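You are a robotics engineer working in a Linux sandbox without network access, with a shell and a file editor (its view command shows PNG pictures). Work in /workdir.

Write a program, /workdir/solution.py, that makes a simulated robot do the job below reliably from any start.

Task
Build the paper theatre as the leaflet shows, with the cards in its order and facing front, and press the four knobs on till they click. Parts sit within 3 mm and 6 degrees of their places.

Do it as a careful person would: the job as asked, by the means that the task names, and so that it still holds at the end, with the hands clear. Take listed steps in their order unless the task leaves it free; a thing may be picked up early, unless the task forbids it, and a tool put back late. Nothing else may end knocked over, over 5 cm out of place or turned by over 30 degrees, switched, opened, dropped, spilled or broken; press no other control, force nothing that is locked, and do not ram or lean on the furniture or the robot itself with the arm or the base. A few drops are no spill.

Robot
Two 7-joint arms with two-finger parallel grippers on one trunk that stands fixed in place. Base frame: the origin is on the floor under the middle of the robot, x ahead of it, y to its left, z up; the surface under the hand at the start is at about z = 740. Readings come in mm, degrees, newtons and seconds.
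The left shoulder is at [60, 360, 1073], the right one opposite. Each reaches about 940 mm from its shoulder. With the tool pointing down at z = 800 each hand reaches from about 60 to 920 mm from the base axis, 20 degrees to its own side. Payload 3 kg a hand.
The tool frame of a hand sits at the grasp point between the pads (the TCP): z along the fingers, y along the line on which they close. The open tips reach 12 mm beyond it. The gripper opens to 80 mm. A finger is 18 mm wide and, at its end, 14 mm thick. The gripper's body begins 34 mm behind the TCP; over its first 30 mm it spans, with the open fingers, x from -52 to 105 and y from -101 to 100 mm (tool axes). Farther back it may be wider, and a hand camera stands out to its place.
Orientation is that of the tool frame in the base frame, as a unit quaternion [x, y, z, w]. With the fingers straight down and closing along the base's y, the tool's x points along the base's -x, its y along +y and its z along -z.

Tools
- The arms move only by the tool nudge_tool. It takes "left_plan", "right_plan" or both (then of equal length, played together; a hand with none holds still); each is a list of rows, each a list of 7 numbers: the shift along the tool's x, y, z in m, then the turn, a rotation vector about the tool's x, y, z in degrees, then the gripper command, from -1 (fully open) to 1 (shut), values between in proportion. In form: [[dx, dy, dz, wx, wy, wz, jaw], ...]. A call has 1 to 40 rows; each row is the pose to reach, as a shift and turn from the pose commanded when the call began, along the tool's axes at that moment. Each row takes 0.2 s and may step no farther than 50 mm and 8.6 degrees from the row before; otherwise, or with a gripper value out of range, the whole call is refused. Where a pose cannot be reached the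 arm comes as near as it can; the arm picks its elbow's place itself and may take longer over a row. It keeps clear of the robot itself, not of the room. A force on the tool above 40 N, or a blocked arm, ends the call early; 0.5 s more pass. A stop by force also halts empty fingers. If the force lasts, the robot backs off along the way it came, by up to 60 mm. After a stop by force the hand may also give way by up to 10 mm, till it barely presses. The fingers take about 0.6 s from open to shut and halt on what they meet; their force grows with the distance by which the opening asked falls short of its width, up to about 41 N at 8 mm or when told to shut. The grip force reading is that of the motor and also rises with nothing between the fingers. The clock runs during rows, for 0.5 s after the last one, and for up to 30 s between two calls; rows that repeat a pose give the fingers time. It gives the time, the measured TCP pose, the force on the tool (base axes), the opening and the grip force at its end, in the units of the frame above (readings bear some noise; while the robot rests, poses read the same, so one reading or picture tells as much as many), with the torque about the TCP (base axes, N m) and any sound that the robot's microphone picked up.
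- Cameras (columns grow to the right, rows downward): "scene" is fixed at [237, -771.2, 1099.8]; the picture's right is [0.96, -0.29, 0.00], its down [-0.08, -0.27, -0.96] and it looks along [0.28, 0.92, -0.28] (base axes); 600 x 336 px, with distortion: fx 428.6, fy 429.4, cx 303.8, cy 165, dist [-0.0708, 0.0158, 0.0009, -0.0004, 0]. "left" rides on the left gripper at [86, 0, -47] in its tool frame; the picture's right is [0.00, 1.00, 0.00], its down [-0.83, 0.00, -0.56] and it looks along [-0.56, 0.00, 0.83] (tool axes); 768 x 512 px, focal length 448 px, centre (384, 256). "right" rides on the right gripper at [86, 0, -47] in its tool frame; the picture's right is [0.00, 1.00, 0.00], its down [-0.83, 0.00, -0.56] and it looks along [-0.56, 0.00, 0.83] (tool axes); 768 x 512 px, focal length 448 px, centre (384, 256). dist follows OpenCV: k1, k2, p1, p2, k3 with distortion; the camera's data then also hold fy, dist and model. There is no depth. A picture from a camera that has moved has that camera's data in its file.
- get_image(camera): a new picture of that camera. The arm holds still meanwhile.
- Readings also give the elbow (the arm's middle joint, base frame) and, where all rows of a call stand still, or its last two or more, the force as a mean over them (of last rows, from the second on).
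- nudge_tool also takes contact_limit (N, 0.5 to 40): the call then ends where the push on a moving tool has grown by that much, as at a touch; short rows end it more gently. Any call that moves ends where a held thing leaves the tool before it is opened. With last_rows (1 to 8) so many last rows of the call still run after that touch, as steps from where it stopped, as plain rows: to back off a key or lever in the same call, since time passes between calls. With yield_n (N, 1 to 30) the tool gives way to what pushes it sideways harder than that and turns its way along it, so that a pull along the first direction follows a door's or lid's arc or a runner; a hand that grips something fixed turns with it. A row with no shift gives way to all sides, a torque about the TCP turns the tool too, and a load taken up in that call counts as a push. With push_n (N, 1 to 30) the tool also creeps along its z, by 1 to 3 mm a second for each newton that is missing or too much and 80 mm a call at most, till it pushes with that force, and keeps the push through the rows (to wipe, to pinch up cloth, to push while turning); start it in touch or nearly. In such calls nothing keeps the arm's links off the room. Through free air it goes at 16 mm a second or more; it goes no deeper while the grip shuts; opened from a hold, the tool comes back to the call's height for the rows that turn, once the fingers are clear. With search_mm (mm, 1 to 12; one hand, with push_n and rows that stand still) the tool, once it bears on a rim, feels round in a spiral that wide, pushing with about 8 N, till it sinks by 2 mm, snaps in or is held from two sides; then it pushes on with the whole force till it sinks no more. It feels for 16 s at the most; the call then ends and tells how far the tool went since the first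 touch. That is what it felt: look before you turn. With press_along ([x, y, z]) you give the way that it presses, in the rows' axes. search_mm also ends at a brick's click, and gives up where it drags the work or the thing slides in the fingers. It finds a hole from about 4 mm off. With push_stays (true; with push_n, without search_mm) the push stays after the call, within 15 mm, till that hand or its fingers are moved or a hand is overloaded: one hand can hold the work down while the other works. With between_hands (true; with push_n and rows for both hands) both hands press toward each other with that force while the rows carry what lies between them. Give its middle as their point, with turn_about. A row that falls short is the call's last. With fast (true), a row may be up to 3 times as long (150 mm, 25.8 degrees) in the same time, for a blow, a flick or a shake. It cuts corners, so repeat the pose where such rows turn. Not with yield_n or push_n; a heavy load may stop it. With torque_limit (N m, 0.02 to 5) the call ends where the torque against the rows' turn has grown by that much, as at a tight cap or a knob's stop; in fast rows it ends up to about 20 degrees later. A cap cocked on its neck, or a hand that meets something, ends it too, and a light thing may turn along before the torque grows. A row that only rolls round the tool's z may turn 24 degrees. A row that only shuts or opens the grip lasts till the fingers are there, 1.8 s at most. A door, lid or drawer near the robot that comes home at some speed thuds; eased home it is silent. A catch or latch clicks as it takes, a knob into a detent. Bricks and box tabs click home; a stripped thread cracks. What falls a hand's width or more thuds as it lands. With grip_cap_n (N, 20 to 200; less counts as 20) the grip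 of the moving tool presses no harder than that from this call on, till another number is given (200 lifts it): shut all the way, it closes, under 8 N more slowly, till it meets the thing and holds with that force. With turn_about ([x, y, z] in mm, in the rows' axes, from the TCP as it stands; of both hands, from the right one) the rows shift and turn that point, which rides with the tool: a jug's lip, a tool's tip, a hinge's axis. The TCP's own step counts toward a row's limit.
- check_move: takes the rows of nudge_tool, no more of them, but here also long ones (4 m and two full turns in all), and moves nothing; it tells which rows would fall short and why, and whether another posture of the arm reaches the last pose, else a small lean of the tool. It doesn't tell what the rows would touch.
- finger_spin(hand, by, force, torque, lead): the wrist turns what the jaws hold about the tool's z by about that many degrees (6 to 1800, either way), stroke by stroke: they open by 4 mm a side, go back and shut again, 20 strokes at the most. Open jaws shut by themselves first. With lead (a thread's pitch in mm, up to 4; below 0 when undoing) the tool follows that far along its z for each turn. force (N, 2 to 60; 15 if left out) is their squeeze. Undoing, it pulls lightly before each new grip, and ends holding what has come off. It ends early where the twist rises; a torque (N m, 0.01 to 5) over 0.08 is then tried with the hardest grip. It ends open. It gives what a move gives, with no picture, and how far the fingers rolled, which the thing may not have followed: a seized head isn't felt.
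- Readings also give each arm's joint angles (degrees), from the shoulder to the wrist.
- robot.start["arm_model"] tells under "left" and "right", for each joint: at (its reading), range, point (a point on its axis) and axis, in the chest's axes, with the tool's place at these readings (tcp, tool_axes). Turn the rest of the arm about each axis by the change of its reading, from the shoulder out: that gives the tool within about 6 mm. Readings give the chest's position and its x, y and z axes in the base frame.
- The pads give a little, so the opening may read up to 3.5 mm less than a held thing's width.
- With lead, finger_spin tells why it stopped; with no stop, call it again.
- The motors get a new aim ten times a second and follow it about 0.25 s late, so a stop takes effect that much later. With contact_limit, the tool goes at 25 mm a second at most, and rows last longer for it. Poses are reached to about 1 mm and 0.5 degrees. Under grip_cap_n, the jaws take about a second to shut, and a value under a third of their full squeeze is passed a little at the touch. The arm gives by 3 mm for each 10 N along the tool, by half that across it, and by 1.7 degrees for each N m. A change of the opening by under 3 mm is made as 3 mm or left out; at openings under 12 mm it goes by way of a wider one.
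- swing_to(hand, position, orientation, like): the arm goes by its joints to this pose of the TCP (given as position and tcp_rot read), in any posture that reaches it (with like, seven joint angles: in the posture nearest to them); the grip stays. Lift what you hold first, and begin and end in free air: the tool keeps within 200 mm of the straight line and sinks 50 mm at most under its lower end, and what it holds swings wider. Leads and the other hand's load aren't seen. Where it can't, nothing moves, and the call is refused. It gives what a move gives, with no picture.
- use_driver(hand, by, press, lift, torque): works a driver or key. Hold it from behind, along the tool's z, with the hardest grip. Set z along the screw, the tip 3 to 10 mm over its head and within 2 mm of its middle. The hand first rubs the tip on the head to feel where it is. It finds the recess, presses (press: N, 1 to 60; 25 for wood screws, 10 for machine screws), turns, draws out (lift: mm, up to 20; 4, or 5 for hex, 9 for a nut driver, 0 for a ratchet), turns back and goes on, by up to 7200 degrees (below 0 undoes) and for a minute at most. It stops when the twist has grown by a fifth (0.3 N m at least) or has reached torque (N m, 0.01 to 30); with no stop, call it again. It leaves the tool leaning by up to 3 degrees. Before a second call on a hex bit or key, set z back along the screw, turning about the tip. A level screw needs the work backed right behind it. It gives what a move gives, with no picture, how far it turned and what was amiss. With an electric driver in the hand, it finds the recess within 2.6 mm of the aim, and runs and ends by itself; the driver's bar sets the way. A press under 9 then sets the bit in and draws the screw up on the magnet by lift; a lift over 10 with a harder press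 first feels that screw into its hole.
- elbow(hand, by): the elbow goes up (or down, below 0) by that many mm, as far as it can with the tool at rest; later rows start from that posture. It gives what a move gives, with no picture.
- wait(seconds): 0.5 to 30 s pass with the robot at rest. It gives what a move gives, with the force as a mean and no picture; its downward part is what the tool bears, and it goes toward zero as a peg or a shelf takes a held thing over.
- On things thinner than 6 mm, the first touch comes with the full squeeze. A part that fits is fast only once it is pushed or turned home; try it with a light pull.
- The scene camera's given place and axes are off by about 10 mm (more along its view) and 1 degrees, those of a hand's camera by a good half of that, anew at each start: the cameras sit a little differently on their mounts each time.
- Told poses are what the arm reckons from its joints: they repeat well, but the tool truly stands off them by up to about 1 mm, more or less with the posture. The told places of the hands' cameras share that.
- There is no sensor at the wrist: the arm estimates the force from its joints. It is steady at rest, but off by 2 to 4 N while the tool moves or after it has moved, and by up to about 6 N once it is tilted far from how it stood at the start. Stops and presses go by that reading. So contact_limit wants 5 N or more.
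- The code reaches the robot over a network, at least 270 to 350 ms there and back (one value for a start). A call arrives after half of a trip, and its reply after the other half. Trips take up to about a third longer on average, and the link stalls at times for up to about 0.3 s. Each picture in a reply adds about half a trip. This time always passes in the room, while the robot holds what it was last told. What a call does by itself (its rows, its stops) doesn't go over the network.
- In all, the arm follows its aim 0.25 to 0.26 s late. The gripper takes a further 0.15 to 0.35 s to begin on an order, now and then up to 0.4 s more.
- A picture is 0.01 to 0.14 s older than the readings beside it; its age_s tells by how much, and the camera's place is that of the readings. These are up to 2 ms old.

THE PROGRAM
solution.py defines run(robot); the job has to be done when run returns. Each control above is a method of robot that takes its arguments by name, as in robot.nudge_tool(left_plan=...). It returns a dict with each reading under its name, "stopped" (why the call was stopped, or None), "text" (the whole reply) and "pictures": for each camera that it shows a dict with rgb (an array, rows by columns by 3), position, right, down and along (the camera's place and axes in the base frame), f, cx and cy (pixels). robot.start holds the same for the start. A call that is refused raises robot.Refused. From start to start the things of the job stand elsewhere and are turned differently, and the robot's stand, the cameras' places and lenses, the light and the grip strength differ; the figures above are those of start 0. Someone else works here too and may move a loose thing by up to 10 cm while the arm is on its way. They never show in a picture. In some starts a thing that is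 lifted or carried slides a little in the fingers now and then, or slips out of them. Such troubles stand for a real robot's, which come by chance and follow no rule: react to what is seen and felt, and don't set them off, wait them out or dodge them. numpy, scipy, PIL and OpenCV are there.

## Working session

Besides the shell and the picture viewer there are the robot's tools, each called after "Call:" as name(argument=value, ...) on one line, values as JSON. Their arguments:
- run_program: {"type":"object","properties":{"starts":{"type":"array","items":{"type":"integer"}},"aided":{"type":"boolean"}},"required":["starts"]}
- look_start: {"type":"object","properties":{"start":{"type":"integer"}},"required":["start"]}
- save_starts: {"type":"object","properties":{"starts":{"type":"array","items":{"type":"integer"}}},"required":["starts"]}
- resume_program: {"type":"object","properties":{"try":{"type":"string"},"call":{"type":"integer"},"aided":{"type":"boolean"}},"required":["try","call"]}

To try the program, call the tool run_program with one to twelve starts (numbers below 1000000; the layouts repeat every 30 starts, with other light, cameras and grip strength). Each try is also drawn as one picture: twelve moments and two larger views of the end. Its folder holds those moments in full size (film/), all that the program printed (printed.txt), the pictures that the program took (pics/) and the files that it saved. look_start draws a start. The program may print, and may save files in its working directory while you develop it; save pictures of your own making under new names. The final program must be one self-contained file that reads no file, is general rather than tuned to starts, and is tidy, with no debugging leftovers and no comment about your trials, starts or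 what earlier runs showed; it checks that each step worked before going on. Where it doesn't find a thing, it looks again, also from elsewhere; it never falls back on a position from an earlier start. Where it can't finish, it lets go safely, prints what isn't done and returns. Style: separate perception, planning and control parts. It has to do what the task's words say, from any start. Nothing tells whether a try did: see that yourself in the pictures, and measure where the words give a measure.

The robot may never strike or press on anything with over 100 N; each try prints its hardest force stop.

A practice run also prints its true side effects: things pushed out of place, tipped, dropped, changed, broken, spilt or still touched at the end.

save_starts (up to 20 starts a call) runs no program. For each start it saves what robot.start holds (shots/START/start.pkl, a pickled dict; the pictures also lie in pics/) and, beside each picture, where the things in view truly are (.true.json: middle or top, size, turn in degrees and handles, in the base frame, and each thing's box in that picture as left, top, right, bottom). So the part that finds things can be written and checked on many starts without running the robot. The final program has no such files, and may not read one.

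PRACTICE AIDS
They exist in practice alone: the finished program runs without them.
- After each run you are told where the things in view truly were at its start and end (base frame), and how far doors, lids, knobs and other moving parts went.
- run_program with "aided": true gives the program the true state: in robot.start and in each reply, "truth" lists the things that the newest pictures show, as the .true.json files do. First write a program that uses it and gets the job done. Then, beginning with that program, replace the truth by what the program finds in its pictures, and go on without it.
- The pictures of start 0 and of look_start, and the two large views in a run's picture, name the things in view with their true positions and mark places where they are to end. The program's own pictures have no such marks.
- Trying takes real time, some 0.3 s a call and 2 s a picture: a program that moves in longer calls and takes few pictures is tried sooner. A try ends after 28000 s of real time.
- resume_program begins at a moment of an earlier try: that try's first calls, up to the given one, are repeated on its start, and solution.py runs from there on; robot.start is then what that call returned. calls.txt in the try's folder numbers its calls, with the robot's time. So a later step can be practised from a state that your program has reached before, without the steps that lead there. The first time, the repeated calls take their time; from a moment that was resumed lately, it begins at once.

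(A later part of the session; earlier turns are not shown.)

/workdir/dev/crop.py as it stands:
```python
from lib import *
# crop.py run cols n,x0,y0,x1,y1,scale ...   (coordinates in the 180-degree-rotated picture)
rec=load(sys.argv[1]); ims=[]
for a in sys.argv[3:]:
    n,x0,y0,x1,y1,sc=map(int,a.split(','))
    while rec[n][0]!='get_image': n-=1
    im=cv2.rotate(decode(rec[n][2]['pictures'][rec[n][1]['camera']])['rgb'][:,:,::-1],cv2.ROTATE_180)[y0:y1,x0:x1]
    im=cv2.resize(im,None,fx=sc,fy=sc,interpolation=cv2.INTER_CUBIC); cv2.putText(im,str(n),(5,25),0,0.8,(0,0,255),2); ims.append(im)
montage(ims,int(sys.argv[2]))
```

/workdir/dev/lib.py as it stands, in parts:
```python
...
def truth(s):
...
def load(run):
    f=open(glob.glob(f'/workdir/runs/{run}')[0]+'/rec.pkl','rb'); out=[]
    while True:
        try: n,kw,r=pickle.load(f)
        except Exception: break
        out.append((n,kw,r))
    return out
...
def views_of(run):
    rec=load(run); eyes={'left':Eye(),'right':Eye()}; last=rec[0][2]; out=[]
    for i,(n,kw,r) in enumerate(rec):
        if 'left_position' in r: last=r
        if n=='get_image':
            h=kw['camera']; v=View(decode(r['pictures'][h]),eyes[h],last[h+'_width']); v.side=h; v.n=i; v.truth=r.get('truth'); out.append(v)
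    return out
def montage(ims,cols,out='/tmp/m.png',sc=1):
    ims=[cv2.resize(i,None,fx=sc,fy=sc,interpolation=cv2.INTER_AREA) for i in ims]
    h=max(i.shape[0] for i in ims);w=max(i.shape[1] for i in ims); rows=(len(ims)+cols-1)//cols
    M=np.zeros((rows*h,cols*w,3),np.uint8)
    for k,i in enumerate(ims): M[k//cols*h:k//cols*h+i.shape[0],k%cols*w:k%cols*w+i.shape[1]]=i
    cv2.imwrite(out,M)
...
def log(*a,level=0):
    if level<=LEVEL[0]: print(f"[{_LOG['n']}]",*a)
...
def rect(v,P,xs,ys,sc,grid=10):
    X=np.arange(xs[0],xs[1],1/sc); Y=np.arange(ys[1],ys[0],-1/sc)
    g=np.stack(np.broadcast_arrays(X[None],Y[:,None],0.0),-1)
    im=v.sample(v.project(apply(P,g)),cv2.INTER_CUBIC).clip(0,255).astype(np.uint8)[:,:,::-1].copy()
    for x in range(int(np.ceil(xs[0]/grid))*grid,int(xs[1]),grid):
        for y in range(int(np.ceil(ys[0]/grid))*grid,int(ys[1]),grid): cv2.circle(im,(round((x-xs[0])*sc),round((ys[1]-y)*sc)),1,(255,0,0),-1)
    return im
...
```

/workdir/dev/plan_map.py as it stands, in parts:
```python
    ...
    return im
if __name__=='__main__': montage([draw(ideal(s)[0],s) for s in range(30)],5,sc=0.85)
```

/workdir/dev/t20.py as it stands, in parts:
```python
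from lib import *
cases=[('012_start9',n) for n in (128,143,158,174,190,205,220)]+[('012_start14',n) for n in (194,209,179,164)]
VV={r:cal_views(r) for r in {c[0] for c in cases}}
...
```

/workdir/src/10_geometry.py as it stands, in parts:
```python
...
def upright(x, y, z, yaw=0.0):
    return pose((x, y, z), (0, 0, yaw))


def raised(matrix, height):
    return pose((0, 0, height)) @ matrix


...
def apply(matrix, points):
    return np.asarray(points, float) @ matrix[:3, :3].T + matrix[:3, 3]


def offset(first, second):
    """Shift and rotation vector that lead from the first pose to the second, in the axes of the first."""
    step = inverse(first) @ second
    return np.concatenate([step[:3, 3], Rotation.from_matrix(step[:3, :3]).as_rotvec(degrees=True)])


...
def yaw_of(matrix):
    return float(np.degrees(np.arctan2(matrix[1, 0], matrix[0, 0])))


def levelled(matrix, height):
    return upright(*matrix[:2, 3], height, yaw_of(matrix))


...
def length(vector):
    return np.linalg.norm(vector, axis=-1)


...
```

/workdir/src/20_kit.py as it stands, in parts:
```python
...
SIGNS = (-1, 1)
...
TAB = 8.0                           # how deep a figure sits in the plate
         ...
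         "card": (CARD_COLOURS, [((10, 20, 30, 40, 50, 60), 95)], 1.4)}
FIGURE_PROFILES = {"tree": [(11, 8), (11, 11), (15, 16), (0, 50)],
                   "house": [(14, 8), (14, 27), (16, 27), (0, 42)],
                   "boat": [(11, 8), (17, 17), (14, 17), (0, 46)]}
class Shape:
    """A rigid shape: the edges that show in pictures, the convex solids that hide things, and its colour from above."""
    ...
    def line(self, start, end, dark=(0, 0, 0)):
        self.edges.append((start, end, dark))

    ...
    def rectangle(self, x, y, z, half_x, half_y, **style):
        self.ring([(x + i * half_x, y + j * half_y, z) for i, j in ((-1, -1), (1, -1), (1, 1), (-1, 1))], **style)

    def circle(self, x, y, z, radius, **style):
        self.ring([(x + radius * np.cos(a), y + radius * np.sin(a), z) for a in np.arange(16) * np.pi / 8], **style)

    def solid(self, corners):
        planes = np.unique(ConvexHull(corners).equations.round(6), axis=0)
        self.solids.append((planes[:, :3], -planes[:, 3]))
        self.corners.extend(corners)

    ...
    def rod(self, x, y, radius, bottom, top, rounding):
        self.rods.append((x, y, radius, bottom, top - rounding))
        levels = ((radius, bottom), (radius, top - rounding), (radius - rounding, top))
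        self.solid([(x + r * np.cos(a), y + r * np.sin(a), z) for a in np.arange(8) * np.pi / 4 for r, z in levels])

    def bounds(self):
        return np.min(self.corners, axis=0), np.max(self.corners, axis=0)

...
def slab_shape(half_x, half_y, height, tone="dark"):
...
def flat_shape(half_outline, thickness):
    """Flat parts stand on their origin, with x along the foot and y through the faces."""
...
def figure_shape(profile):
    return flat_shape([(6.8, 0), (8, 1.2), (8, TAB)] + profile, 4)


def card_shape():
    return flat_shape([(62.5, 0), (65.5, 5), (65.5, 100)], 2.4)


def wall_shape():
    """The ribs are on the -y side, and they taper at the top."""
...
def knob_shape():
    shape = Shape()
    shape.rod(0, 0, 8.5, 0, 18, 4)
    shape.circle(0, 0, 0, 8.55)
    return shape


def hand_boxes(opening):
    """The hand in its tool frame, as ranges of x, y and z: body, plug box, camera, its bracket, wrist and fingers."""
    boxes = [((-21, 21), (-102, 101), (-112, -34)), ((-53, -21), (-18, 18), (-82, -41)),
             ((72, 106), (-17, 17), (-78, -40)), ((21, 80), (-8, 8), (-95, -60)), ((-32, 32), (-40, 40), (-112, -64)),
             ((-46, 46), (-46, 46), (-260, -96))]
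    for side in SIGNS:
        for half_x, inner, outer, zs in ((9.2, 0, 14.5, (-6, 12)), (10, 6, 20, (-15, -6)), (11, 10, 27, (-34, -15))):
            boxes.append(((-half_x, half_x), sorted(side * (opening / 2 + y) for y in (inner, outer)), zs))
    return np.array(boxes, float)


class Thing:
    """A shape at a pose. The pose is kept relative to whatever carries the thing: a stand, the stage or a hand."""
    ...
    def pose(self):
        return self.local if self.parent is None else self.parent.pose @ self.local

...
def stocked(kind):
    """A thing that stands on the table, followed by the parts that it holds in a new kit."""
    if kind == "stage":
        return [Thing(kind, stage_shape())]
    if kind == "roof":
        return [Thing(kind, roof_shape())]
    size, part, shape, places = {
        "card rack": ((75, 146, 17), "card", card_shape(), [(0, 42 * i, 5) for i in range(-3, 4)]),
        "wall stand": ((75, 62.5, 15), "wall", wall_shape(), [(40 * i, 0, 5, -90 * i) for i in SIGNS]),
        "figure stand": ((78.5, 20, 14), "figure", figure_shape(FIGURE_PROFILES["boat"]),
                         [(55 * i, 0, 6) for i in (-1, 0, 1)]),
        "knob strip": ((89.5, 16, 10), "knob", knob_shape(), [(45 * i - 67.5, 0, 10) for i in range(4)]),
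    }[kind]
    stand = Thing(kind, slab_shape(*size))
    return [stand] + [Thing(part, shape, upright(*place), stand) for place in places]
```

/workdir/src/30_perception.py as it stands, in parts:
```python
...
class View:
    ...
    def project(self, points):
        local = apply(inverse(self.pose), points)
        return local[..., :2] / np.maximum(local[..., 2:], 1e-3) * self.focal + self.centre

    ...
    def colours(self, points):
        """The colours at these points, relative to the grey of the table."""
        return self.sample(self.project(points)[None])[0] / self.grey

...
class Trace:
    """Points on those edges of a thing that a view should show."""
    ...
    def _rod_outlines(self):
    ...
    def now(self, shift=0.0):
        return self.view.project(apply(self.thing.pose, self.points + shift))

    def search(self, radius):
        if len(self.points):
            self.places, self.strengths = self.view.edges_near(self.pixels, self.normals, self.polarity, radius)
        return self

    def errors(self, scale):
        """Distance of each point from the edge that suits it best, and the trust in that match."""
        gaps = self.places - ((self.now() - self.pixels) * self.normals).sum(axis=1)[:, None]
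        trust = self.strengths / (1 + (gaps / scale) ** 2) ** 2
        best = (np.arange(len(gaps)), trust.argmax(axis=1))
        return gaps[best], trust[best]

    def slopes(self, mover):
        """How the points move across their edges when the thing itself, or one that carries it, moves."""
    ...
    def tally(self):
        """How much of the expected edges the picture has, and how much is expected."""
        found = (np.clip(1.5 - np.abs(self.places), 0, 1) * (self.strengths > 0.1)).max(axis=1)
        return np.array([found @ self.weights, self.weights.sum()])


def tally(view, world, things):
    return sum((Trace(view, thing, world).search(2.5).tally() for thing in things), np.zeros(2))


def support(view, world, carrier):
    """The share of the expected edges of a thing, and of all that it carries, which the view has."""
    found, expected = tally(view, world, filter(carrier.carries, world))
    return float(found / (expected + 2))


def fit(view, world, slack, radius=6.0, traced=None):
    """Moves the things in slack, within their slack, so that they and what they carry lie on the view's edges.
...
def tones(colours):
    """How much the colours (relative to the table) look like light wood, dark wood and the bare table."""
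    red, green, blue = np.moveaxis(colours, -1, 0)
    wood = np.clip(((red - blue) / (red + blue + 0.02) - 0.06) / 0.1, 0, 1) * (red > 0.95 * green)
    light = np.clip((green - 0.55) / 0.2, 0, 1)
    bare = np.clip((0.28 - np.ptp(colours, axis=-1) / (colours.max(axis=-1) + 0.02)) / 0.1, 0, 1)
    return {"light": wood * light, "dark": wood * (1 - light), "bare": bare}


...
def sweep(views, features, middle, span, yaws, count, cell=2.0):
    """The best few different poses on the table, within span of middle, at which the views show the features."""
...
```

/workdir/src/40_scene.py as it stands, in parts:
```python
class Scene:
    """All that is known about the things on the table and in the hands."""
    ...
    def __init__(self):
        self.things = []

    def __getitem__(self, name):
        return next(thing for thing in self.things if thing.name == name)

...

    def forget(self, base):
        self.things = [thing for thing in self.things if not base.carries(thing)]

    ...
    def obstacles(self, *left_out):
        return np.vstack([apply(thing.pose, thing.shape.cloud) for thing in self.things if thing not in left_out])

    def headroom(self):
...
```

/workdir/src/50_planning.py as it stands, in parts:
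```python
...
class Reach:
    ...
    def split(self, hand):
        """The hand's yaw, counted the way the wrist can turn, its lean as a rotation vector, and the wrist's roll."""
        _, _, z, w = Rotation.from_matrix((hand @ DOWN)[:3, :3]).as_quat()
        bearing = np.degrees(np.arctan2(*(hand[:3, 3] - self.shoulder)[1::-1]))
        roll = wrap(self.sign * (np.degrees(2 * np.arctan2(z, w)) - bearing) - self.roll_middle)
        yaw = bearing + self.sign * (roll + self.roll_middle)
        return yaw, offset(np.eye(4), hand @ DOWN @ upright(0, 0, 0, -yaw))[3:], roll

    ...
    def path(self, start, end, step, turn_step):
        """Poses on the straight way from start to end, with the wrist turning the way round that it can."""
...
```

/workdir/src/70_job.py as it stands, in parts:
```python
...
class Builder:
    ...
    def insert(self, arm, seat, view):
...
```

Call:
run_program(starts=[13,2], aided=true)

```text
start 13: the program ran to its end; ended at 116 s after 60 calls; force stops 0; side effects: none; picture: runs/014_start13/film.png
truly, at the start (base frame, mm): theatre stage middle [601.0, -106.0, 809.0], turned 92.0 degrees; side wall middle [700.0, -296.0, 801.0], turned -87.0 degrees; side wall middle [704.0, -365.0, 801.0], turned 93.0 degrees; sky card middle [664.0, 130.0, 795.0], turned -88.0 degrees; cloud card middle [458.0, 123.0, 795.0], turned -88.0 degrees; mountain card middle [582.0, 127.0, 795.0], turned -88.0 degrees; hill card middle [416.0, 121.0, 795.0], turned -88.0 degrees; lake card middle [542.0, 126.0, 795.0], turned -88.0 degrees; meadow card middle [622.0, 129.0, 795.0], turned -88.0 degrees; curtain card middle [500.0, 124.0, 795.0], turned -88.0 degrees; theatre roof middle [534.0, -394.0, 760.0], turned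 -98.0 degrees; tree figure middle [440.0, -171.0, 771.0], turned -66.0 degrees; house figure middle [396.0, -71.0, 767.0], turned -66.0 degrees; boat figure middle [418.0, -121.0, 769.0], turned -66.0 degrees; roof knob middle [381.0, -243.0, 759.0], turned -86.0 degrees; roof knob middle [384.0, -288.0, 759.0], turned -86.0 degrees
truly, at the end (base frame, mm): theatre stage middle [635.0, -100.0, 809.0], turned 114.0 degrees; side wall middle [700.0, -296.0, 801.0], turned -87.0 degrees; side wall middle [704.0, -365.0, 801.0], turned 93.0 degrees; sky card middle [664.0, 130.0, 795.0], turned -88.0 degrees; cloud card middle [458.0, 123.0, 795.0], turned -88.0 degrees; mountain card middle [582.0, 127.0, 795.0], turned -88.0 degrees; hill card middle [416.0, 121.0, 795.0], turned -88.0 degrees; lake card middle [542.0, 126.0, 795.0], turned -88.0 degrees; meadow card middle [622.0, 129.0, 795.0], turned -88.0 degrees; curtain card middle [500.0, 124.0, 795.0], turned -88.0 degrees; theatre roof middle [534.0, -394.0, 760.0], turned -98.0 degrees; tree figure middle [440.0, -171.0, 771.0], turned -66.0 degrees; house figure middle [396.0, -71.0, 767.0], turned -66.0 degrees; boat figure middle [418.0, -121.0, 769.0], turned -66.0 degrees; roof knob middle [381.0, -243.0, 759.0], turned -86.0 degrees; roof knob middle [384.0, -288.0, 759.0], turned -86.0 degrees
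down None
width 5.1 [-1.4 -0.3  0.5] 30.9
  moved None [-1.  -2.7 -0.9] [-0.13, -0.04, -0.12] 5.1 [-0.06 -0.16  0.18 -0.01  0.16  0.14] {}
  moved None [-2.7 -1.6 -0.9] [-0.26, -0.32, -0.14] 5.1 [-0.14 -0.31  0.17  0.07  0.09 -0.12] {}
  moved None [-1.7 -1.8 -0.3] [-0.12, 0.03, 0.0] 4.8 [ 0.51  0.    0.27 -0.03  0.16 -0.2 ] {}
wanted [ 0.  0.  0.  0.  0. 20.] got [  7.95 -13.68  -0.18  -0.03  -0.     8.79]
down None
width 4.8 [-1.  -1.1  0.6] 31.3
  moved None [-2.6 -0.4 -0.4] [-0.17, 0.04, -0.09] 4.8 [-0.17 -0.18  0.3   0.05  0.   -0.11] {}
  moved None [-1.6 -0.1 -0.8] [-0.11, -0.07, -0.06] 5.1 [ 0.14  0.05  0.19  0.02 -0.15 -0.26] {}
  moved None [-1.9 -0.8 -0.5] [-0.28, -0.08, -0.18] 5.1 [ 0.01 -0.18  0.08  0.03 -0.14  0.  ] {}
wanted [ 0.  0.  0.  0.  0. 25.] got [ -6.44 -19.17   0.13  -0.02   0.04  12.96]
real 103 cpu 15

start 2: the program ran to its end; ended at 93 s after 41 calls; force stops 0; side effects: none; picture: runs/014_start2/film.png
truly, at the start (base frame, mm): theatre stage middle [796.0, -21.0, 809.0], turned -85.0 degrees; side wall middle [837.0, -215.0, 801.0], turned -99.0 degrees; side wall middle [825.0, -284.0, 801.0], turned 81.0 degrees; sky card middle [872.0, 247.0, 795.0], turned -81.0 degrees; cloud card middle [668.0, 215.0, 795.0], turned -81.0 degrees; mountain card middle [791.0, 234.0, 795.0], turned -81.0 degrees; hill card middle [627.0, 208.0, 795.0], turned -81.0 degrees; lake card middle [751.0, 228.0, 795.0], turned -81.0 degrees; meadow card middle [831.0, 241.0, 795.0], turned -81.0 degrees; curtain card middle [710.0, 221.0, 795.0], turned -81.0 degrees; theatre roof middle [659.0, -233.0, 760.0], turned -89.0 degrees; tree figure middle [552.0, -30.0, 771.0], turned -109.0 degrees; house figure middle [588.0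, 74.0, 767.0], turned -109.0 degrees; boat figure middle [570.0, 22.0, 769.0], turned -109.0 degrees; roof knob middle [560.0, -138.0, 759.0], turned -98.0 degrees; roof knob middle [553.0, -183.0, 759.0], turned -98.0 degrees
truly, at the end (base frame, mm): theatre stage middle [796.0, -21.0, 809.0], turned -85.0 degrees; side wall middle [837.0, -215.0, 801.0], turned -99.0 degrees; side wall middle [825.0, -284.0, 801.0], turned 81.0 degrees; sky card middle [815.0, 255.0, 795.0], turned -86.0 degrees; cloud card middle [611.0, 240.0, 795.0], turned -86.0 degrees; mountain card middle [731.0, 249.0, 795.0], turned -86.0 degrees; hill card middle [567.0, 236.0, 795.0], turned -86.0 degrees; lake card middle [689.0, 246.0, 795.0], turned -86.0 degrees; meadow card middle [773.0, 252.0, 795.0], turned -86.0 degrees; curtain card middle [647.0, 244.0, 795.0], turned -86.0 degrees; theatre roof middle [659.0, -233.0, 760.0], turned -89.0 degrees; tree figure middle [552.0, -30.0, 771.0], turned -109.0 degrees; house figure middle [588.0, 74.0, 767.0], turned -109.0 degrees; boat figure middle [570.0, 22.0, 769.0], turned -109.0 degrees; roof knob middle [560.0, -138.0, 759.0], turned -98.0 degrees; roof knob middle [553.0, -183.0, 759.0], turned -98.0 degrees
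down None
width 1.6 [0.3 1.5 0.3] 37.1
  moved None [ 3.  -2.2  3.3] [0.24, -0.14, 0.05] 1.6 [-0.77  0.7  -1.12 -0.27 -0.14 -0.27] {}
  moved None [ 2.4 -1.5  3.7] [0.19, -0.08, 0.04] 1.6 [-0.29  0.3  -0.91 -0.61 -0.02 -0.23] {}
  moved None [ 4.7 -2.6  2.8] [0.44, 0.04, -0.06] 1.7 [-0.7   0.58 -0.93 -0.78  0.11 -0.28] {}
Not done: lost sight of the card rack
real 111 cpu 14
```

```bash
cd /workdir
python3 - <<'E'
import sys; sys.path.insert(0,'dev')
from lib import *
ims=[]
for r in ('014_start13','014_start2','009_start23'):
    V=views_of(r); L=[v for v in V if v.side=='left']; R=[v for v in V if v.side=='right']
    for v in (L[0],L[1],R[1]): ims.append(cv2.rotate(v.rgb.clip(0,255).astype(np.uint8)[:,:,::-1],cv2.ROTATE_180))
montage(ims,3,sc=0.65)
names=set()
for c in ('scene','left','right'):
    for t in json.load(open(f'shots/23/pics/000_{c}.true.json'))['things']: names.add(t['name'])
print(names)
E
```

```text
{'hill card', 'mountain card', 'cloud card', 'side wall', 'tree figure', 'boat figure', 'theatre stage', 'sky card', 'curtain card', 'lake card', 'theatre roof', 'meadow card', 'house figure', 'roof knob'}
```

View /tmp/m.png

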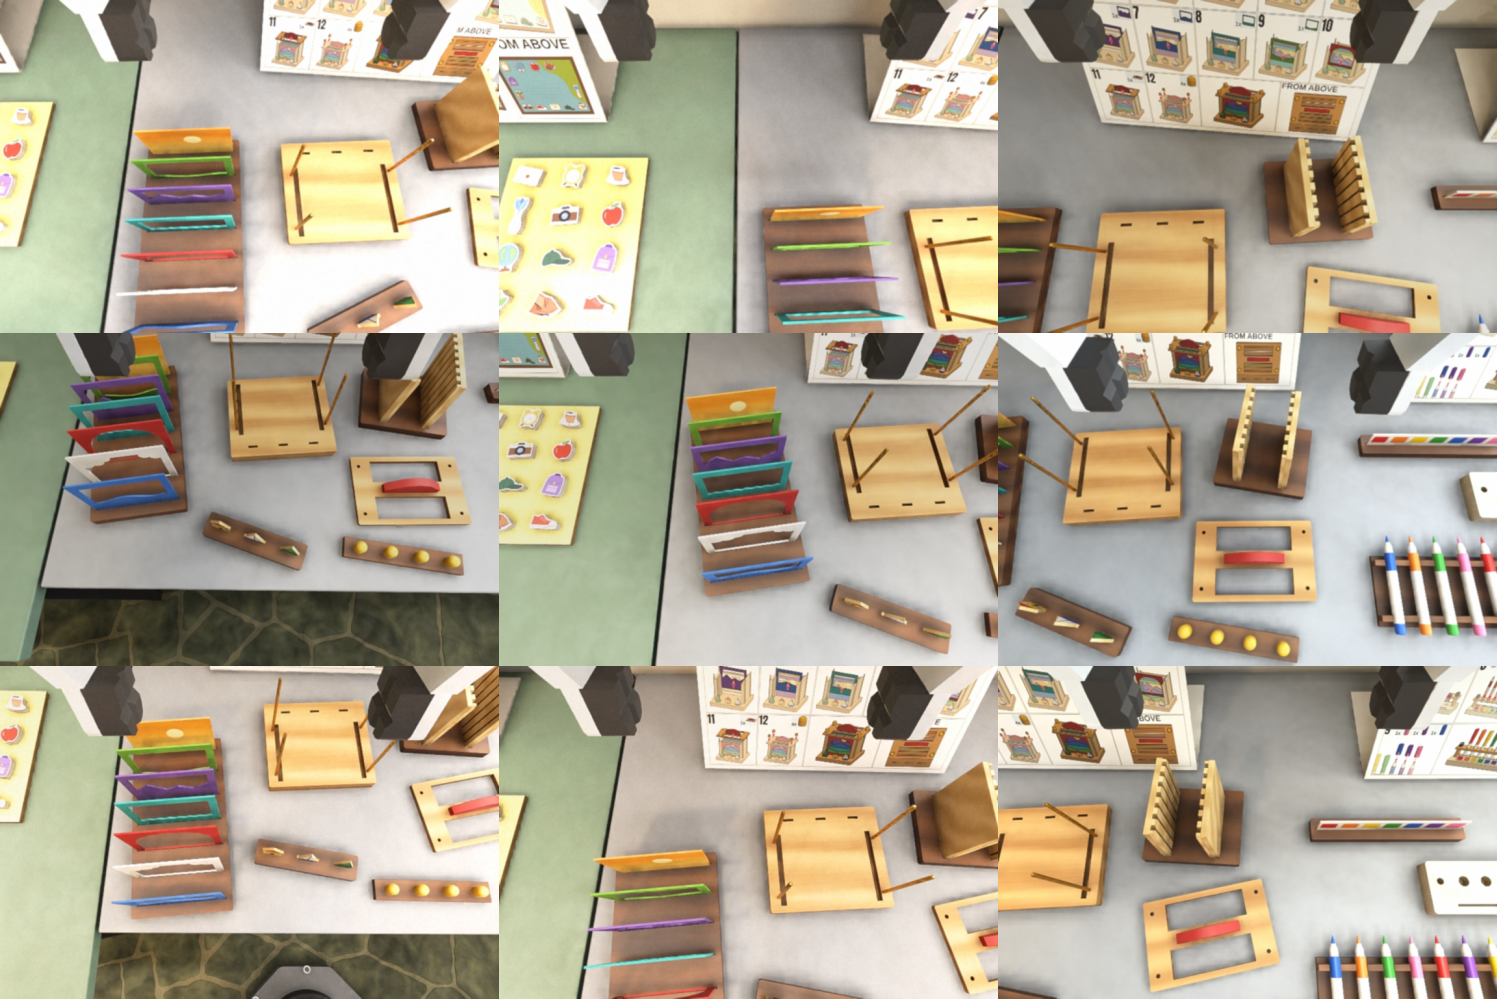

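```bash
cd /workdir && python3 - <<'E'
import sys; sys.path.insert(0,'dev')
from lib import *
st=pickle.load(open('runs/012_start9/state_211.pkl','rb'))
V={('a',v.n):v for v in views_of('012_start9')}; V.update({('b',v.n):v for v in views_of('013_start9')})
for v in V.values(): v.eye.correction=st['arms'][v.side][1]
P={n:l for k,n,p,l,s in st['things'] if p is None}
ims=[]
for name,key,xs,ys in (('card rack',('a',215),(-80,80),(-50,50)),('wall stand',('a',105),(-80,80),(-66,66)),('figure stand',('a',72),(-82,82),(-25,25)),('knob strip',('b',83),(-95,95),(-25,25))):
    t=stocked(name)[0]; t.local=P[name]; v=V[key]; fit(v,[t],{t:(10,10,.2,.05,.05,5)},6)
    ims.append(rect(v,raised(t.pose,t.shape.bounds()[1][2]),xs,ys,4))
montage(ims,2)
E
```

```text
(no output)
```

View /tmp/m.png

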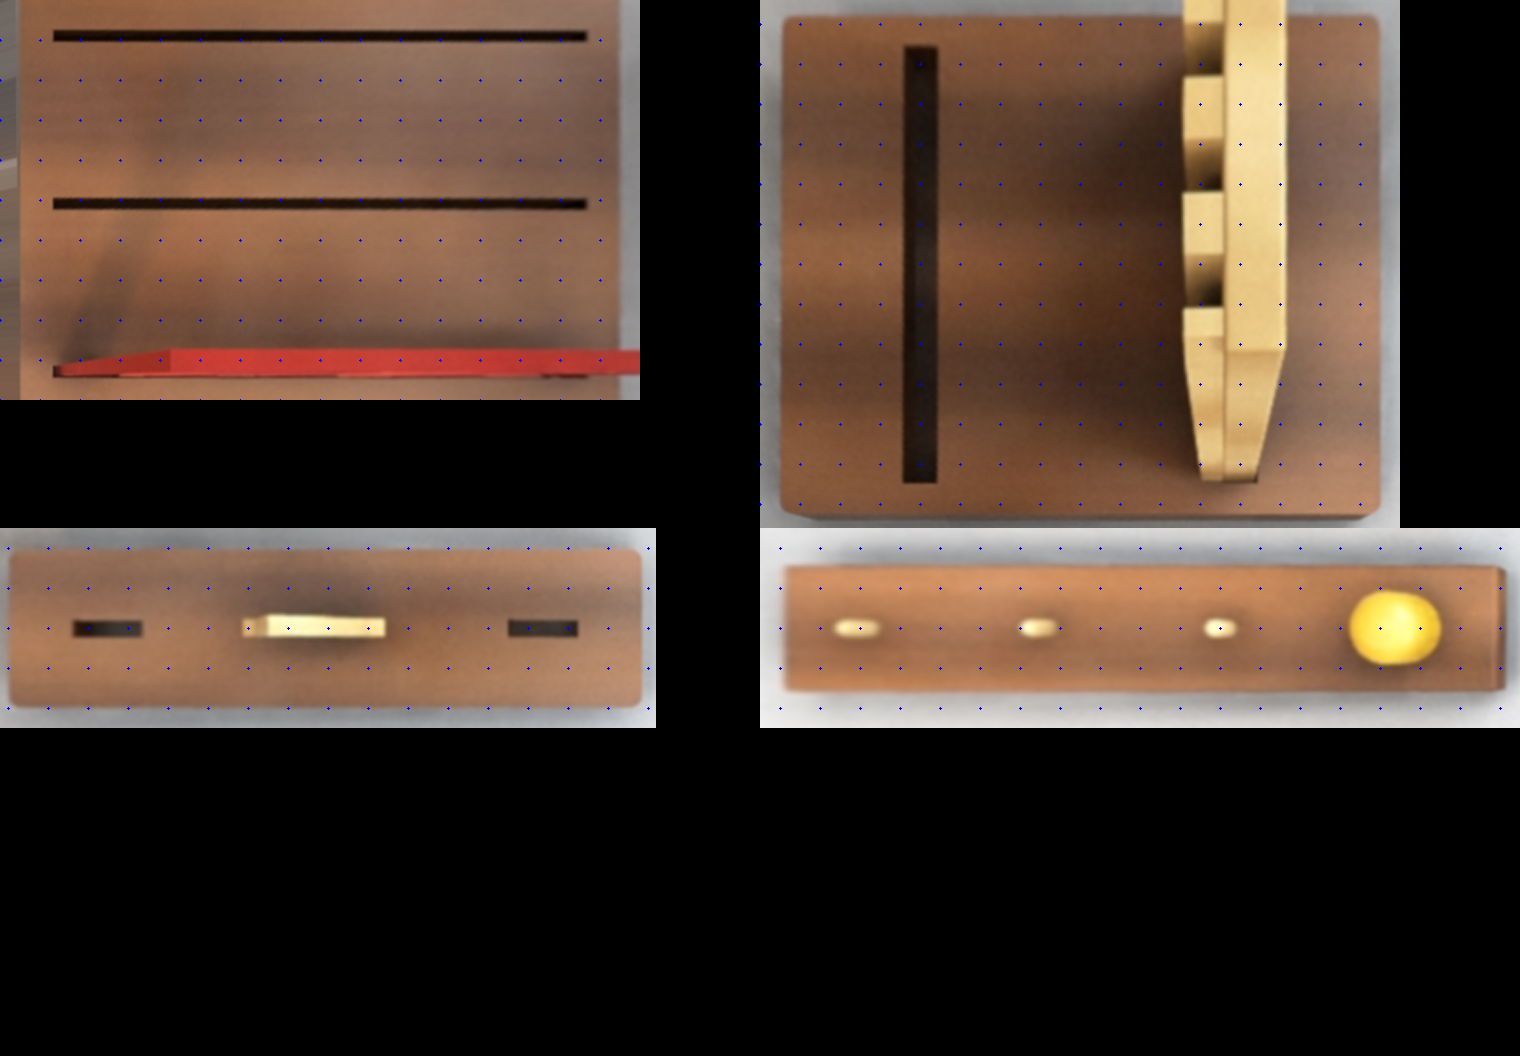

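```bash
cd /workdir && cat > dev/t22.py <<'E'
from lib import *
st=pickle.load(open('/workdir/runs/012_start9/state_211.pkl','rb'))
V=views_of('012_start9')+views_of('013_start9')
for v in V: v.eye.correction=st['arms'][v.side][1]
P={n:l for k,n,p,l,s in st['things'] if p is None}
for name,sizes in (('figure stand',[(78.5,20,14),(80,20,14),(80,20,13),(80,20,12),(80,20,11),(79.5,20,12)]),('knob strip',[(89.5,16,10),(90,16,10),(90,16,9),(90,16,8),(89.7,15.7,9.7),(90,15,10)]),('wall stand',[(75,62.5,15),(75,62.5,14),(75,62.5,16),(75,63,14)]),('card rack',[(75,146,17),(75,146,16),(75,146,15),(75.5,146,15),(75,147,17)])):
  t=stocked(name)[0]; t.local=levelled(P[name],740)
  U=[v for v in V if Trace(v,t,[t]).weights.sum()>30 and support(v,[t],t)>0.25][:40]
  for size in sizes:
    t=Thing(name,slab_shape(*size)); S=[];X=[]
    for v in U:
        t.local=levelled(P[name],740); fit(v,[t],{t:(10,10,.2,.05,.05,5)},6); s=support(v,[t],t); S.append(s)
        if s>0.5: X.append(offset(P[name],t.local))
    print(name,size,len(X),np.mean(S).round(3),np.median(np.abs(X-np.median(X,0)),0))
E
python3 dev/t22.py
```

```text
figure stand (78.5, 20, 14) 7 0.815 [0.23 0.15 0.01 0.   0.   0.04]
figure stand (80, 20, 14) 7 0.933 [0.09 0.18 0.02 0.   0.   0.02]
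figure stand (80, 20, 13) 7 0.921 [0.08 0.21 0.02 0.   0.   0.02]
figure stand (80, 20, 12) 7 0.796 [0.32 0.22 0.02 0.   0.   0.03]
figure stand (80, 20, 11) 5 0.67 [0.32 0.25 0.   0.   0.   0.04]
figure stand (79.5, 20, 12) 7 0.736 [0.29 0.23 0.01 0.   0.   0.03]
knob strip (89.5, 16, 10) 4 0.823 [0.2  0.01 0.02 0.   0.   0.07]
knob strip (90, 16, 10) 3 0.728 [0.17 0.   0.01 0.   0.01 0.04]
knob strip (90, 16, 9) 4 0.894 [0.2  0.02 0.02 0.   0.01 0.08]
knob strip (90, 16, 8) 3 0.749 [0.7  0.   0.02 0.   0.   0.04]
knob strip (89.7, 15.7, 9.7) 4 0.848 [0.18 0.01 0.03 0.   0.01 0.05]
knob strip (90, 15, 10) 1 0.397 [0. 0. 0. 0. 0. 0.]
wall stand (75, 62.5, 15) 7 0.795 [0.11 0.13 0.01 0.   0.   0.05]
wall stand (75, 62.5, 14) 7 0.753 [0.05 0.14 0.04 0.   0.   0.06]
wall stand (75, 62.5, 16) 4 0.595 [0.09 0.68 0.02 0.   0.   0.02]
wall stand (75, 63, 14) 5 0.68 [0.03 0.32 0.03 0.01 0.   0.01]
card rack (75, 146, 17) 14 0.544 [0.22 0.89 0.01 0.   0.   0.02]
card rack (75, 146, 16) 19 0.669 [1.04 0.43 0.03 0.   0.01 0.02]
card rack (75, 146, 15) 17 0.679 [1.1  0.72 0.01 0.   0.   0.03]
card rack (75.5, 146, 15) 20 0.704 [1.29 0.57 0.01 0.   0.   0.02]
card rack (75, 147, 17) 16 0.597 [0.2  1.55 0.01 0.   0.   0.03]
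```

```bash
cd /workdir && cat > dev/shapefit.py <<'E'
from lib import *
proto={t.kind:t for k in Scene.BASES for t in stocked(k)}
def world_of(st):
    T=[Thing(k,figure_shape(FIGURE_PROFILES[n]) if k=='figure' else proto[k].shape,l,None,n) for k,n,p,l,s in st['things'] if k in proto]
    for t,(k,n,p,l,s) in zip(T,st['things']): t.parent=None if p is None else T[p]; t.seat=s
    return T
def samples(runs):
    out=[]
    for r in runs:
        S={int(f.split('_')[-1][:-4]):pickle.load(open(f,'rb')) for f in glob.glob(f'/workdir/runs/{r}/state_*.pkl')}; ns=sorted(S)
        for v in views_of(r):
            n=max([k for k in ns if k<=v.n] or ns[:1]); v.eye.correction=S[n]['arms'][v.side][1]
            if v.n-n<=5: out.append((r[4:],v,S[n]))
    return out
def shapefit(SM,name,make,p0,part_slack=None,minw=8):
    p=np.array(p0,float); items=[]
    for r,v,st in SM:
        W=world_of(st)
        for t in W:
            if t.parent is None: t.local=levelled(t.local,740)
        for i,t in enumerate(W):
            if name in(t.name,t.kind) and Trace(v,t,W).weights.sum()>minw: items.append(((r,i,t.parent and t.parent.name),v,W,t,t.local))
    groups=sorted({i[0] for i in items},key=str); G=np.zeros((len(groups),6)); X=np.zeros((len(items),7)); k=len(p)
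    for it,rad in enumerate((6,5,4,3,2.5,2.5)):
        N=k+G.size+X.size; x=np.concatenate([p-p0,G.ravel(),X.ravel()])
        s=1/np.concatenate([[3]*k,np.tile(part_slack or (5,5,.3,.03,.03,3),len(groups)),np.tile((.3,.3,.3,.07,.07,.07,.3),len(items))])**2
        H=np.diag(s); b=-s*x; T=np.zeros(2)
        for j,(g,v,W,t,l) in enumerate(items):
            gi=groups.index(g); d=G[gi]+X[j,:6]; t.local=l@pose(d[:3],d[3:]); t.shape=make(*p)
            tr=Trace(v,t,W).search(rad); T+=tr.tally()
            E=lambda:np.array(t.shape.edges+tr._rod_outlines(),float)[tr.edge]
            e0=E(); sh=(length(tr.points-e0[:,0])/length(e0[:,1]-e0[:,0]))[:,None]; cols=[]
            for q in range(k):
                t.shape=make(*(p+0.01*np.eye(k)[q])); de=E()-e0
                cols.append(((tr.now(de[:,0]*(1-sh)+de[:,1]*sh)-tr.pixels)*tr.normals).sum(1)*100)
            J=np.column_stack(cols+[tr.slopes(t),tr.slopes(t),tr.outward]); e,w=tr.errors(rad*0.5); w=4*w*tr.weights; e=e-X[j,6]*tr.outward
            idx=np.r_[:k,k+6*gi:k+6*gi+6,k+G.size+7*j:k+G.size+7*j+7]; H[np.ix_(idx,idx)]+=(J.T*w)@J; b[idx]+=J.T@(w*e)
        st=np.linalg.solve(H,b); p+=st[:k]; G+=st[k:k+G.size].reshape(G.shape); X+=st[k+G.size:].reshape(X.shape)
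        if it==0: first=T[0]/T[1]
    print(name,len(items),p,'+-',np.sqrt(np.diag(np.linalg.inv(H))[:k]),'support',first.round(2),(T[0]/T[1]).round(2),'swell',X[:,6].mean().round(2),'z',G[:,2].mean().round(2))
def slotted(hx,hy,h,slots):
    s=slab_shape(hx,hy,h)
    for x,y,a,b in slots: s.rectangle(x,y,h,a,b,hole=True)
    return s
if __name__=='__main__':
    SM=samples(['012_start9','013_start9','012_start14','011_start12'])
    shapefit(SM,'figure stand',lambda hx,hy,h,d,a,b:slotted(hx,hy,h,[(d*i,0,a,b) for i in(-1,0,1)]),(79.5,20,13,55,8.7,2.2))
    shapefit(SM,'knob strip',lambda hx,hy,h:slab_shape(hx,hy,h),(90,16,9))
    shapefit(SM,'wall stand',lambda hx,hy,h,d,a,b:slotted(hx,hy,h,[(d*i,0,a,b) for i in(-1,1)]),(75,62.5,15,40,4.2,54.5))
    shapefit(SM,'card rack',lambda hx,hy,h,d,a,b:slotted(hx,hy,h,[(0,d*i,a,b) for i in range(-3,4)]),(75,146,16,42,66.5,1.45))
E
time python3 dev/shapefit.py
```

```text
figure stand 92 [80.19 20.09 13.47 55.06  8.74  2.11] +- [0.03 0.02 0.18 0.04 0.03 0.01] support 0.39 0.88 swell -0.13 z 0.0
knob strip 45 [89.74 15.82  8.95] +- [0.06 0.03 0.21] support 0.62 0.95 swell 0.04 z -0.0
wall stand 63 [75.05 62.56 14.42 40.04  4.2  54.83] +- [0.04 0.03 0.19 0.03 0.02 0.04] support 0.63 0.86 swell -0.05 z -0.0
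card rack 80 [ 74.98 144.8   16.69  41.97  66.76   1.38] +- [0.03 0.04 0.18 0.01 0.03 0.01] support 0.35 0.8 swell 0.01 z 0.0
real	0m20.498s
user	0m19.663s
sys	0m0.693s
```

```bash
cd /workdir && python3 - <<'E'
p='src/20_kit.py'; s=open(p).read()
a=s.index("    size, part, shape, places = {")
s=s[:a]+'''    size, slot, part, shape, places = {
        "card rack": ((75, 144.9, 16.8), (66.75, 1.4), "card", card_shape(), [(0, 42 * i, 5) for i in range(-3, 4)]),
        "wall stand": ((75, 62.5, 14.6), (4.2, 54.8), "wall", wall_shape(), [(40 * i, 0, 5, -90 * i) for i in SIGNS]),
        "figure stand": ((80.1, 20, 13.7), (8.75, 2.15), "figure", figure_shape(FIGURE_PROFILES["boat"]),
                         [(55 * i, 0, 6) for i in (-1, 0, 1)]),
        "knob strip": ((89.8, 15.8, 9.2), None, "knob", knob_shape(), [(45 * i - 67.5, 0, 10) for i in range(4)]),
    }[kind]
    stand = Thing(kind, slab_shape(*size))
    for place in places if slot else []:
        stand.shape.rectangle(*place[:2], size[2], *slot, hole=True)
    return [stand] + [Thing(part, shape, upright(*place), stand) for place in places]


'''
open(p,'w').write(s)
E
cat > dev/t23.py <<'E'
from shapefit import *
SM=samples(['012_start9','013_start9','012_start14','011_start12','011_start16'])
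ps=(1,1,.3,1.5,.1,1)
shapefit(SM,'tree',lambda a,b,c,d,e,f,th:flat_shape([(6.8,0),(8,1.2),(8,8),(a,8),(b,c),(d,e),(0,f)],th),(11,11,11,15,16,50,4),ps)
shapefit(SM,'house',lambda a,b,c,d,th:flat_shape([(6.8,0),(8,1.2),(8,8),(a,8),(a,b),(c,b),(0,d)],th),(14,27,16,42,4),ps)
shapefit(SM,'boat',lambda a,b,c,d,e,th:flat_shape([(6.8,0),(8,1.2),(8,8),(a,8),(b,c),(d,c),(0,e)],th),(11,17,17,14,46,4),ps)
shapefit(SM[::3],'card',lambda a,b,th:flat_shape([(62.5,0),(a,5),(a,b)],th),(65.5,100,2.4),ps,20)
E
python3 dev/t23.py; python3 dev/crop.py 013_start9 4 43,340,0,440,200,4 60,360,0,460,200,4 53,350,50,450,250,4 85,350,50,450,250,4
```

```text
tree 104 [11.06 10.83 11.28 14.94 15.36 49.62  4.22] +- [0.09 0.13 0.19 0.03 0.09 0.09 0.03] support 0.63 0.93 swell -0.04 z -0.05
house 90 [13.94 26.74 16.02 41.72  4.2 ] +- [0.03 0.07 0.04 0.08 0.03] support 0.54 0.88 swell -0.02 z 0.09
boat 87 [10.94 17.07 16.76 14.23 45.53  4.27] +- [0.12 0.04 0.11 0.05 0.11 0.03] support 0.5 0.85 swell 0.02 z 0.16
card 146 [65.44 99.87  2.64] +- [0.04 0.08 0.02] support 0.58 0.88 swell -0.02 z -0.0
```

View /tmp/m.png

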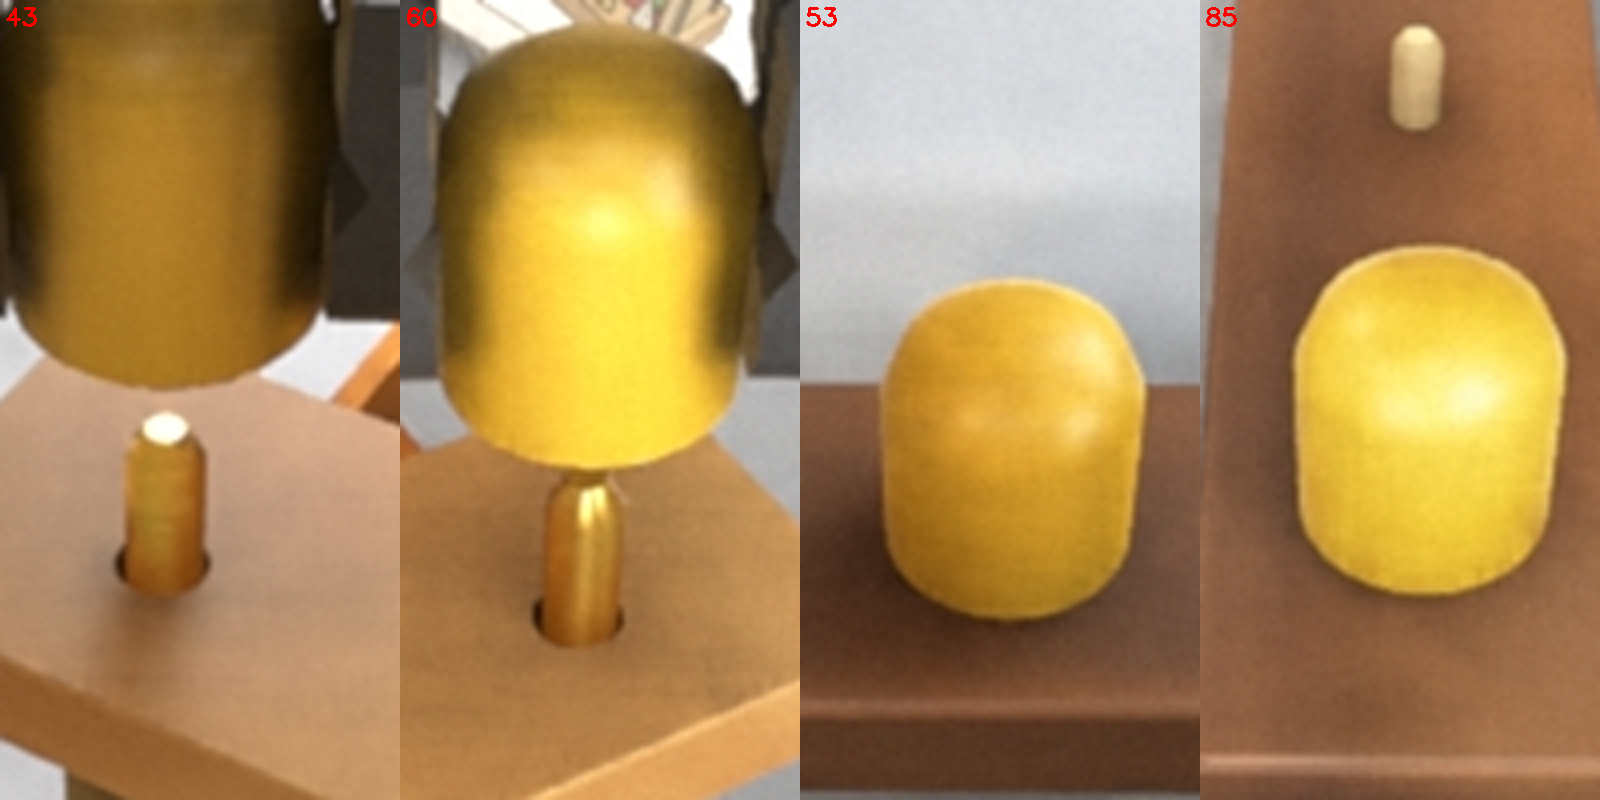

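```bash
cd /workdir && cat > dev/t23.py <<'E'
from shapefit import *
SM=samples(['012_start9','013_start9','012_start14'])
def kn(r,r0,z0):
    s=Shape(); s.rod(0,0,r,0,18,4); s.circle(0,0,z0,r+r0**2+0.05); return s
shapefit(SM,'knob',kn,(8.5,0.1,0),(1,1,.3,.5,.5,.1),5)
def stg(hx,hy,h,sx,sy,a,b,wx,c,d,px,py,r):
    s=slotted(hx,hy,h,[(sx*i,sy,a,b) for i in(-1,0,1)]+[(wx*i,16,c,d) for i in(-1,1)])
    for i in SIGNS:
        for j in SIGNS: s.rod(px*i,16+py*j,r,18,138,1.5)
    return s
shapefit(SM,'stage',stg,(90,80,18,52,-62,8.2,2.15,70.5,4.15,54.25,77.7,42,2.45),None,30)
E
python3 dev/t23.py; python3 - <<'E'
p='src/20_kit.py'; s=open(p).read()
s=s.replace("(8, TAB)] + profile, 4)","(8, TAB)] + profile, 4.1)").replace("(15, 16), (0, 50)","(15, 15.7), (0, 50)")
s=s.replace('''def hand_boxes(opening):''','''def leaflet_shape():
    """The leaflet leans back from its lower edge, which runs along x. Only its bulk matters, so it is drawn wide."""
    shape = Shape()
    for z in range(0, 270, 12):
        shape.line((-320, 0.57 * z, z), (320, 0.57 * z, z))
    shape.solid([(x, y, z) for x in (-320, 320) for y, z in ((0, 0), (150, 0), (150, 264))])
    return shape


def hand_boxes(opening):''')
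open(p,'w').write(s)
p='src/30_perception.py'; s=open(p).read()
s=s.replace('''look like light wood, dark wood and the bare table."""''','''look like light wood, dark wood, the bare table and paper."""''')
s=s.replace('''"bare": bare}''','''"bare": bare, "paper": np.log(colours.min(axis=-1) + 0.3)}''')
open(p,'w').write(s)
p='src/40_scene.py'; s=open(p).read()
s=s.replace('''        self.things = []

''','''        self.things = []
        self.leaflet = None

''',1)
s=s.replace('''    def forget(self, base):''','''    def find_leaflet(self, views):
        """The leaflet stands behind the stage, with a long straight edge on the table."""
        clues = (("edge", 0, 1.0), ("paper", 6, 1.0), ("paper", -6, -1.0), ("bare", -8, 0.5), ("bare", -20, 0.5))
        features = [(x, y, 0, kind, 0, weight) for x in range(-200, 201, 10) for kind, y, weight in clues]
        place = sweep(views, features, self["stage"].pose[:2, 3] + (190, 0), (100, 200), np.arange(-105, -75, 0.5), 1)[0][1]
        self.leaflet = Thing("leaflet", leaflet_shape(), place)

    def forget(self, base):''')
s=s.replace('''for thing in self.things if thing not in left_out])''','''
                          for thing in self.things + [self.leaflet] if thing not in left_out])''').replace("thing.shape.cloud) \n","thing.shape.cloud)\n")
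open(p,'w').write(s)
E
cat > dev/t24.py <<'E'
from lib import *
ims=[]
for r in sorted(glob.glob('/workdir/runs/009_*'))+sorted(glob.glob('/workdir/runs/011_*')):
    r=r.split('/')[-1]; s=int(r.split('start')[1]); V=views_of(r)
    V=[v for v in V if v.side=='left'][:7]+[v for v in V if v.side=='right'][:7]
    sc=Scene(); sc.things=stocked('stage'); sc['stage'].local=truth(s)['stage']; t0=time.time(); sc.find_leaflet(V); P=sc.leaflet.pose
    print(r,P[:2,3]-sc['stage'].pose[:2,3],yaw_of(P),round(time.time()-t0,1))
    v=V[8]; im=v.rgb.clip(0,255).astype(np.uint8)[:,:,::-1].copy(); cv2.polylines(im,[v.project(apply(P,[(-200,0,0),(200,0,0)])).astype(np.int32)],False,(0,0,255),2); ims.append(cv2.rotate(im,cv2.ROTATE_180))
montage(ims,4,sc=0.45)
E
python3 dev/t24.py
```

```text
knob 138 [ 8.42 -0.71 -0.07] +- [0.02 0.62 0.12] support 0.66 0.92 swell -0.0 z -0.0
stage 83 [ 90.17  80.15  17.51  52.02 -62.01   7.98   1.9   70.51   3.91  54.14  77.79  42.01   2.37] +- [0.03 0.02 0.22 0.03 0.02 0.02 0.01 0.02 0.01 0.02 0.02 0.01 0.01] support 0.75 0.96 swell -0.04 z -0.0
009_start13 [220. -58.] -95.0 0.7
009_start17 [136.  72.] -93.5 0.7
009_start2 [178. -74.] -91.5 0.6
009_start21 [ 238. -150.] -82.0 0.7
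009_start23 [160. -10.] -90.5 0.7
009_start3 [228. 104.] -85.5 0.7
009_start36 [238. -14.] -91.5 0.7
009_start4 [ 180. -126.] -92.5 0.7
009_start48 [186. -22.] -89.0 0.7
009_start50 [218.  92.] -90.0 0.7
011_start12 [158.  16.] -88.5 0.7
011_start14 [258.  84.] -87.5 0.7
011_start16 [208.  -4.] -89.5 0.7
011_start9 [230.  70.] -81.5 0.7
```

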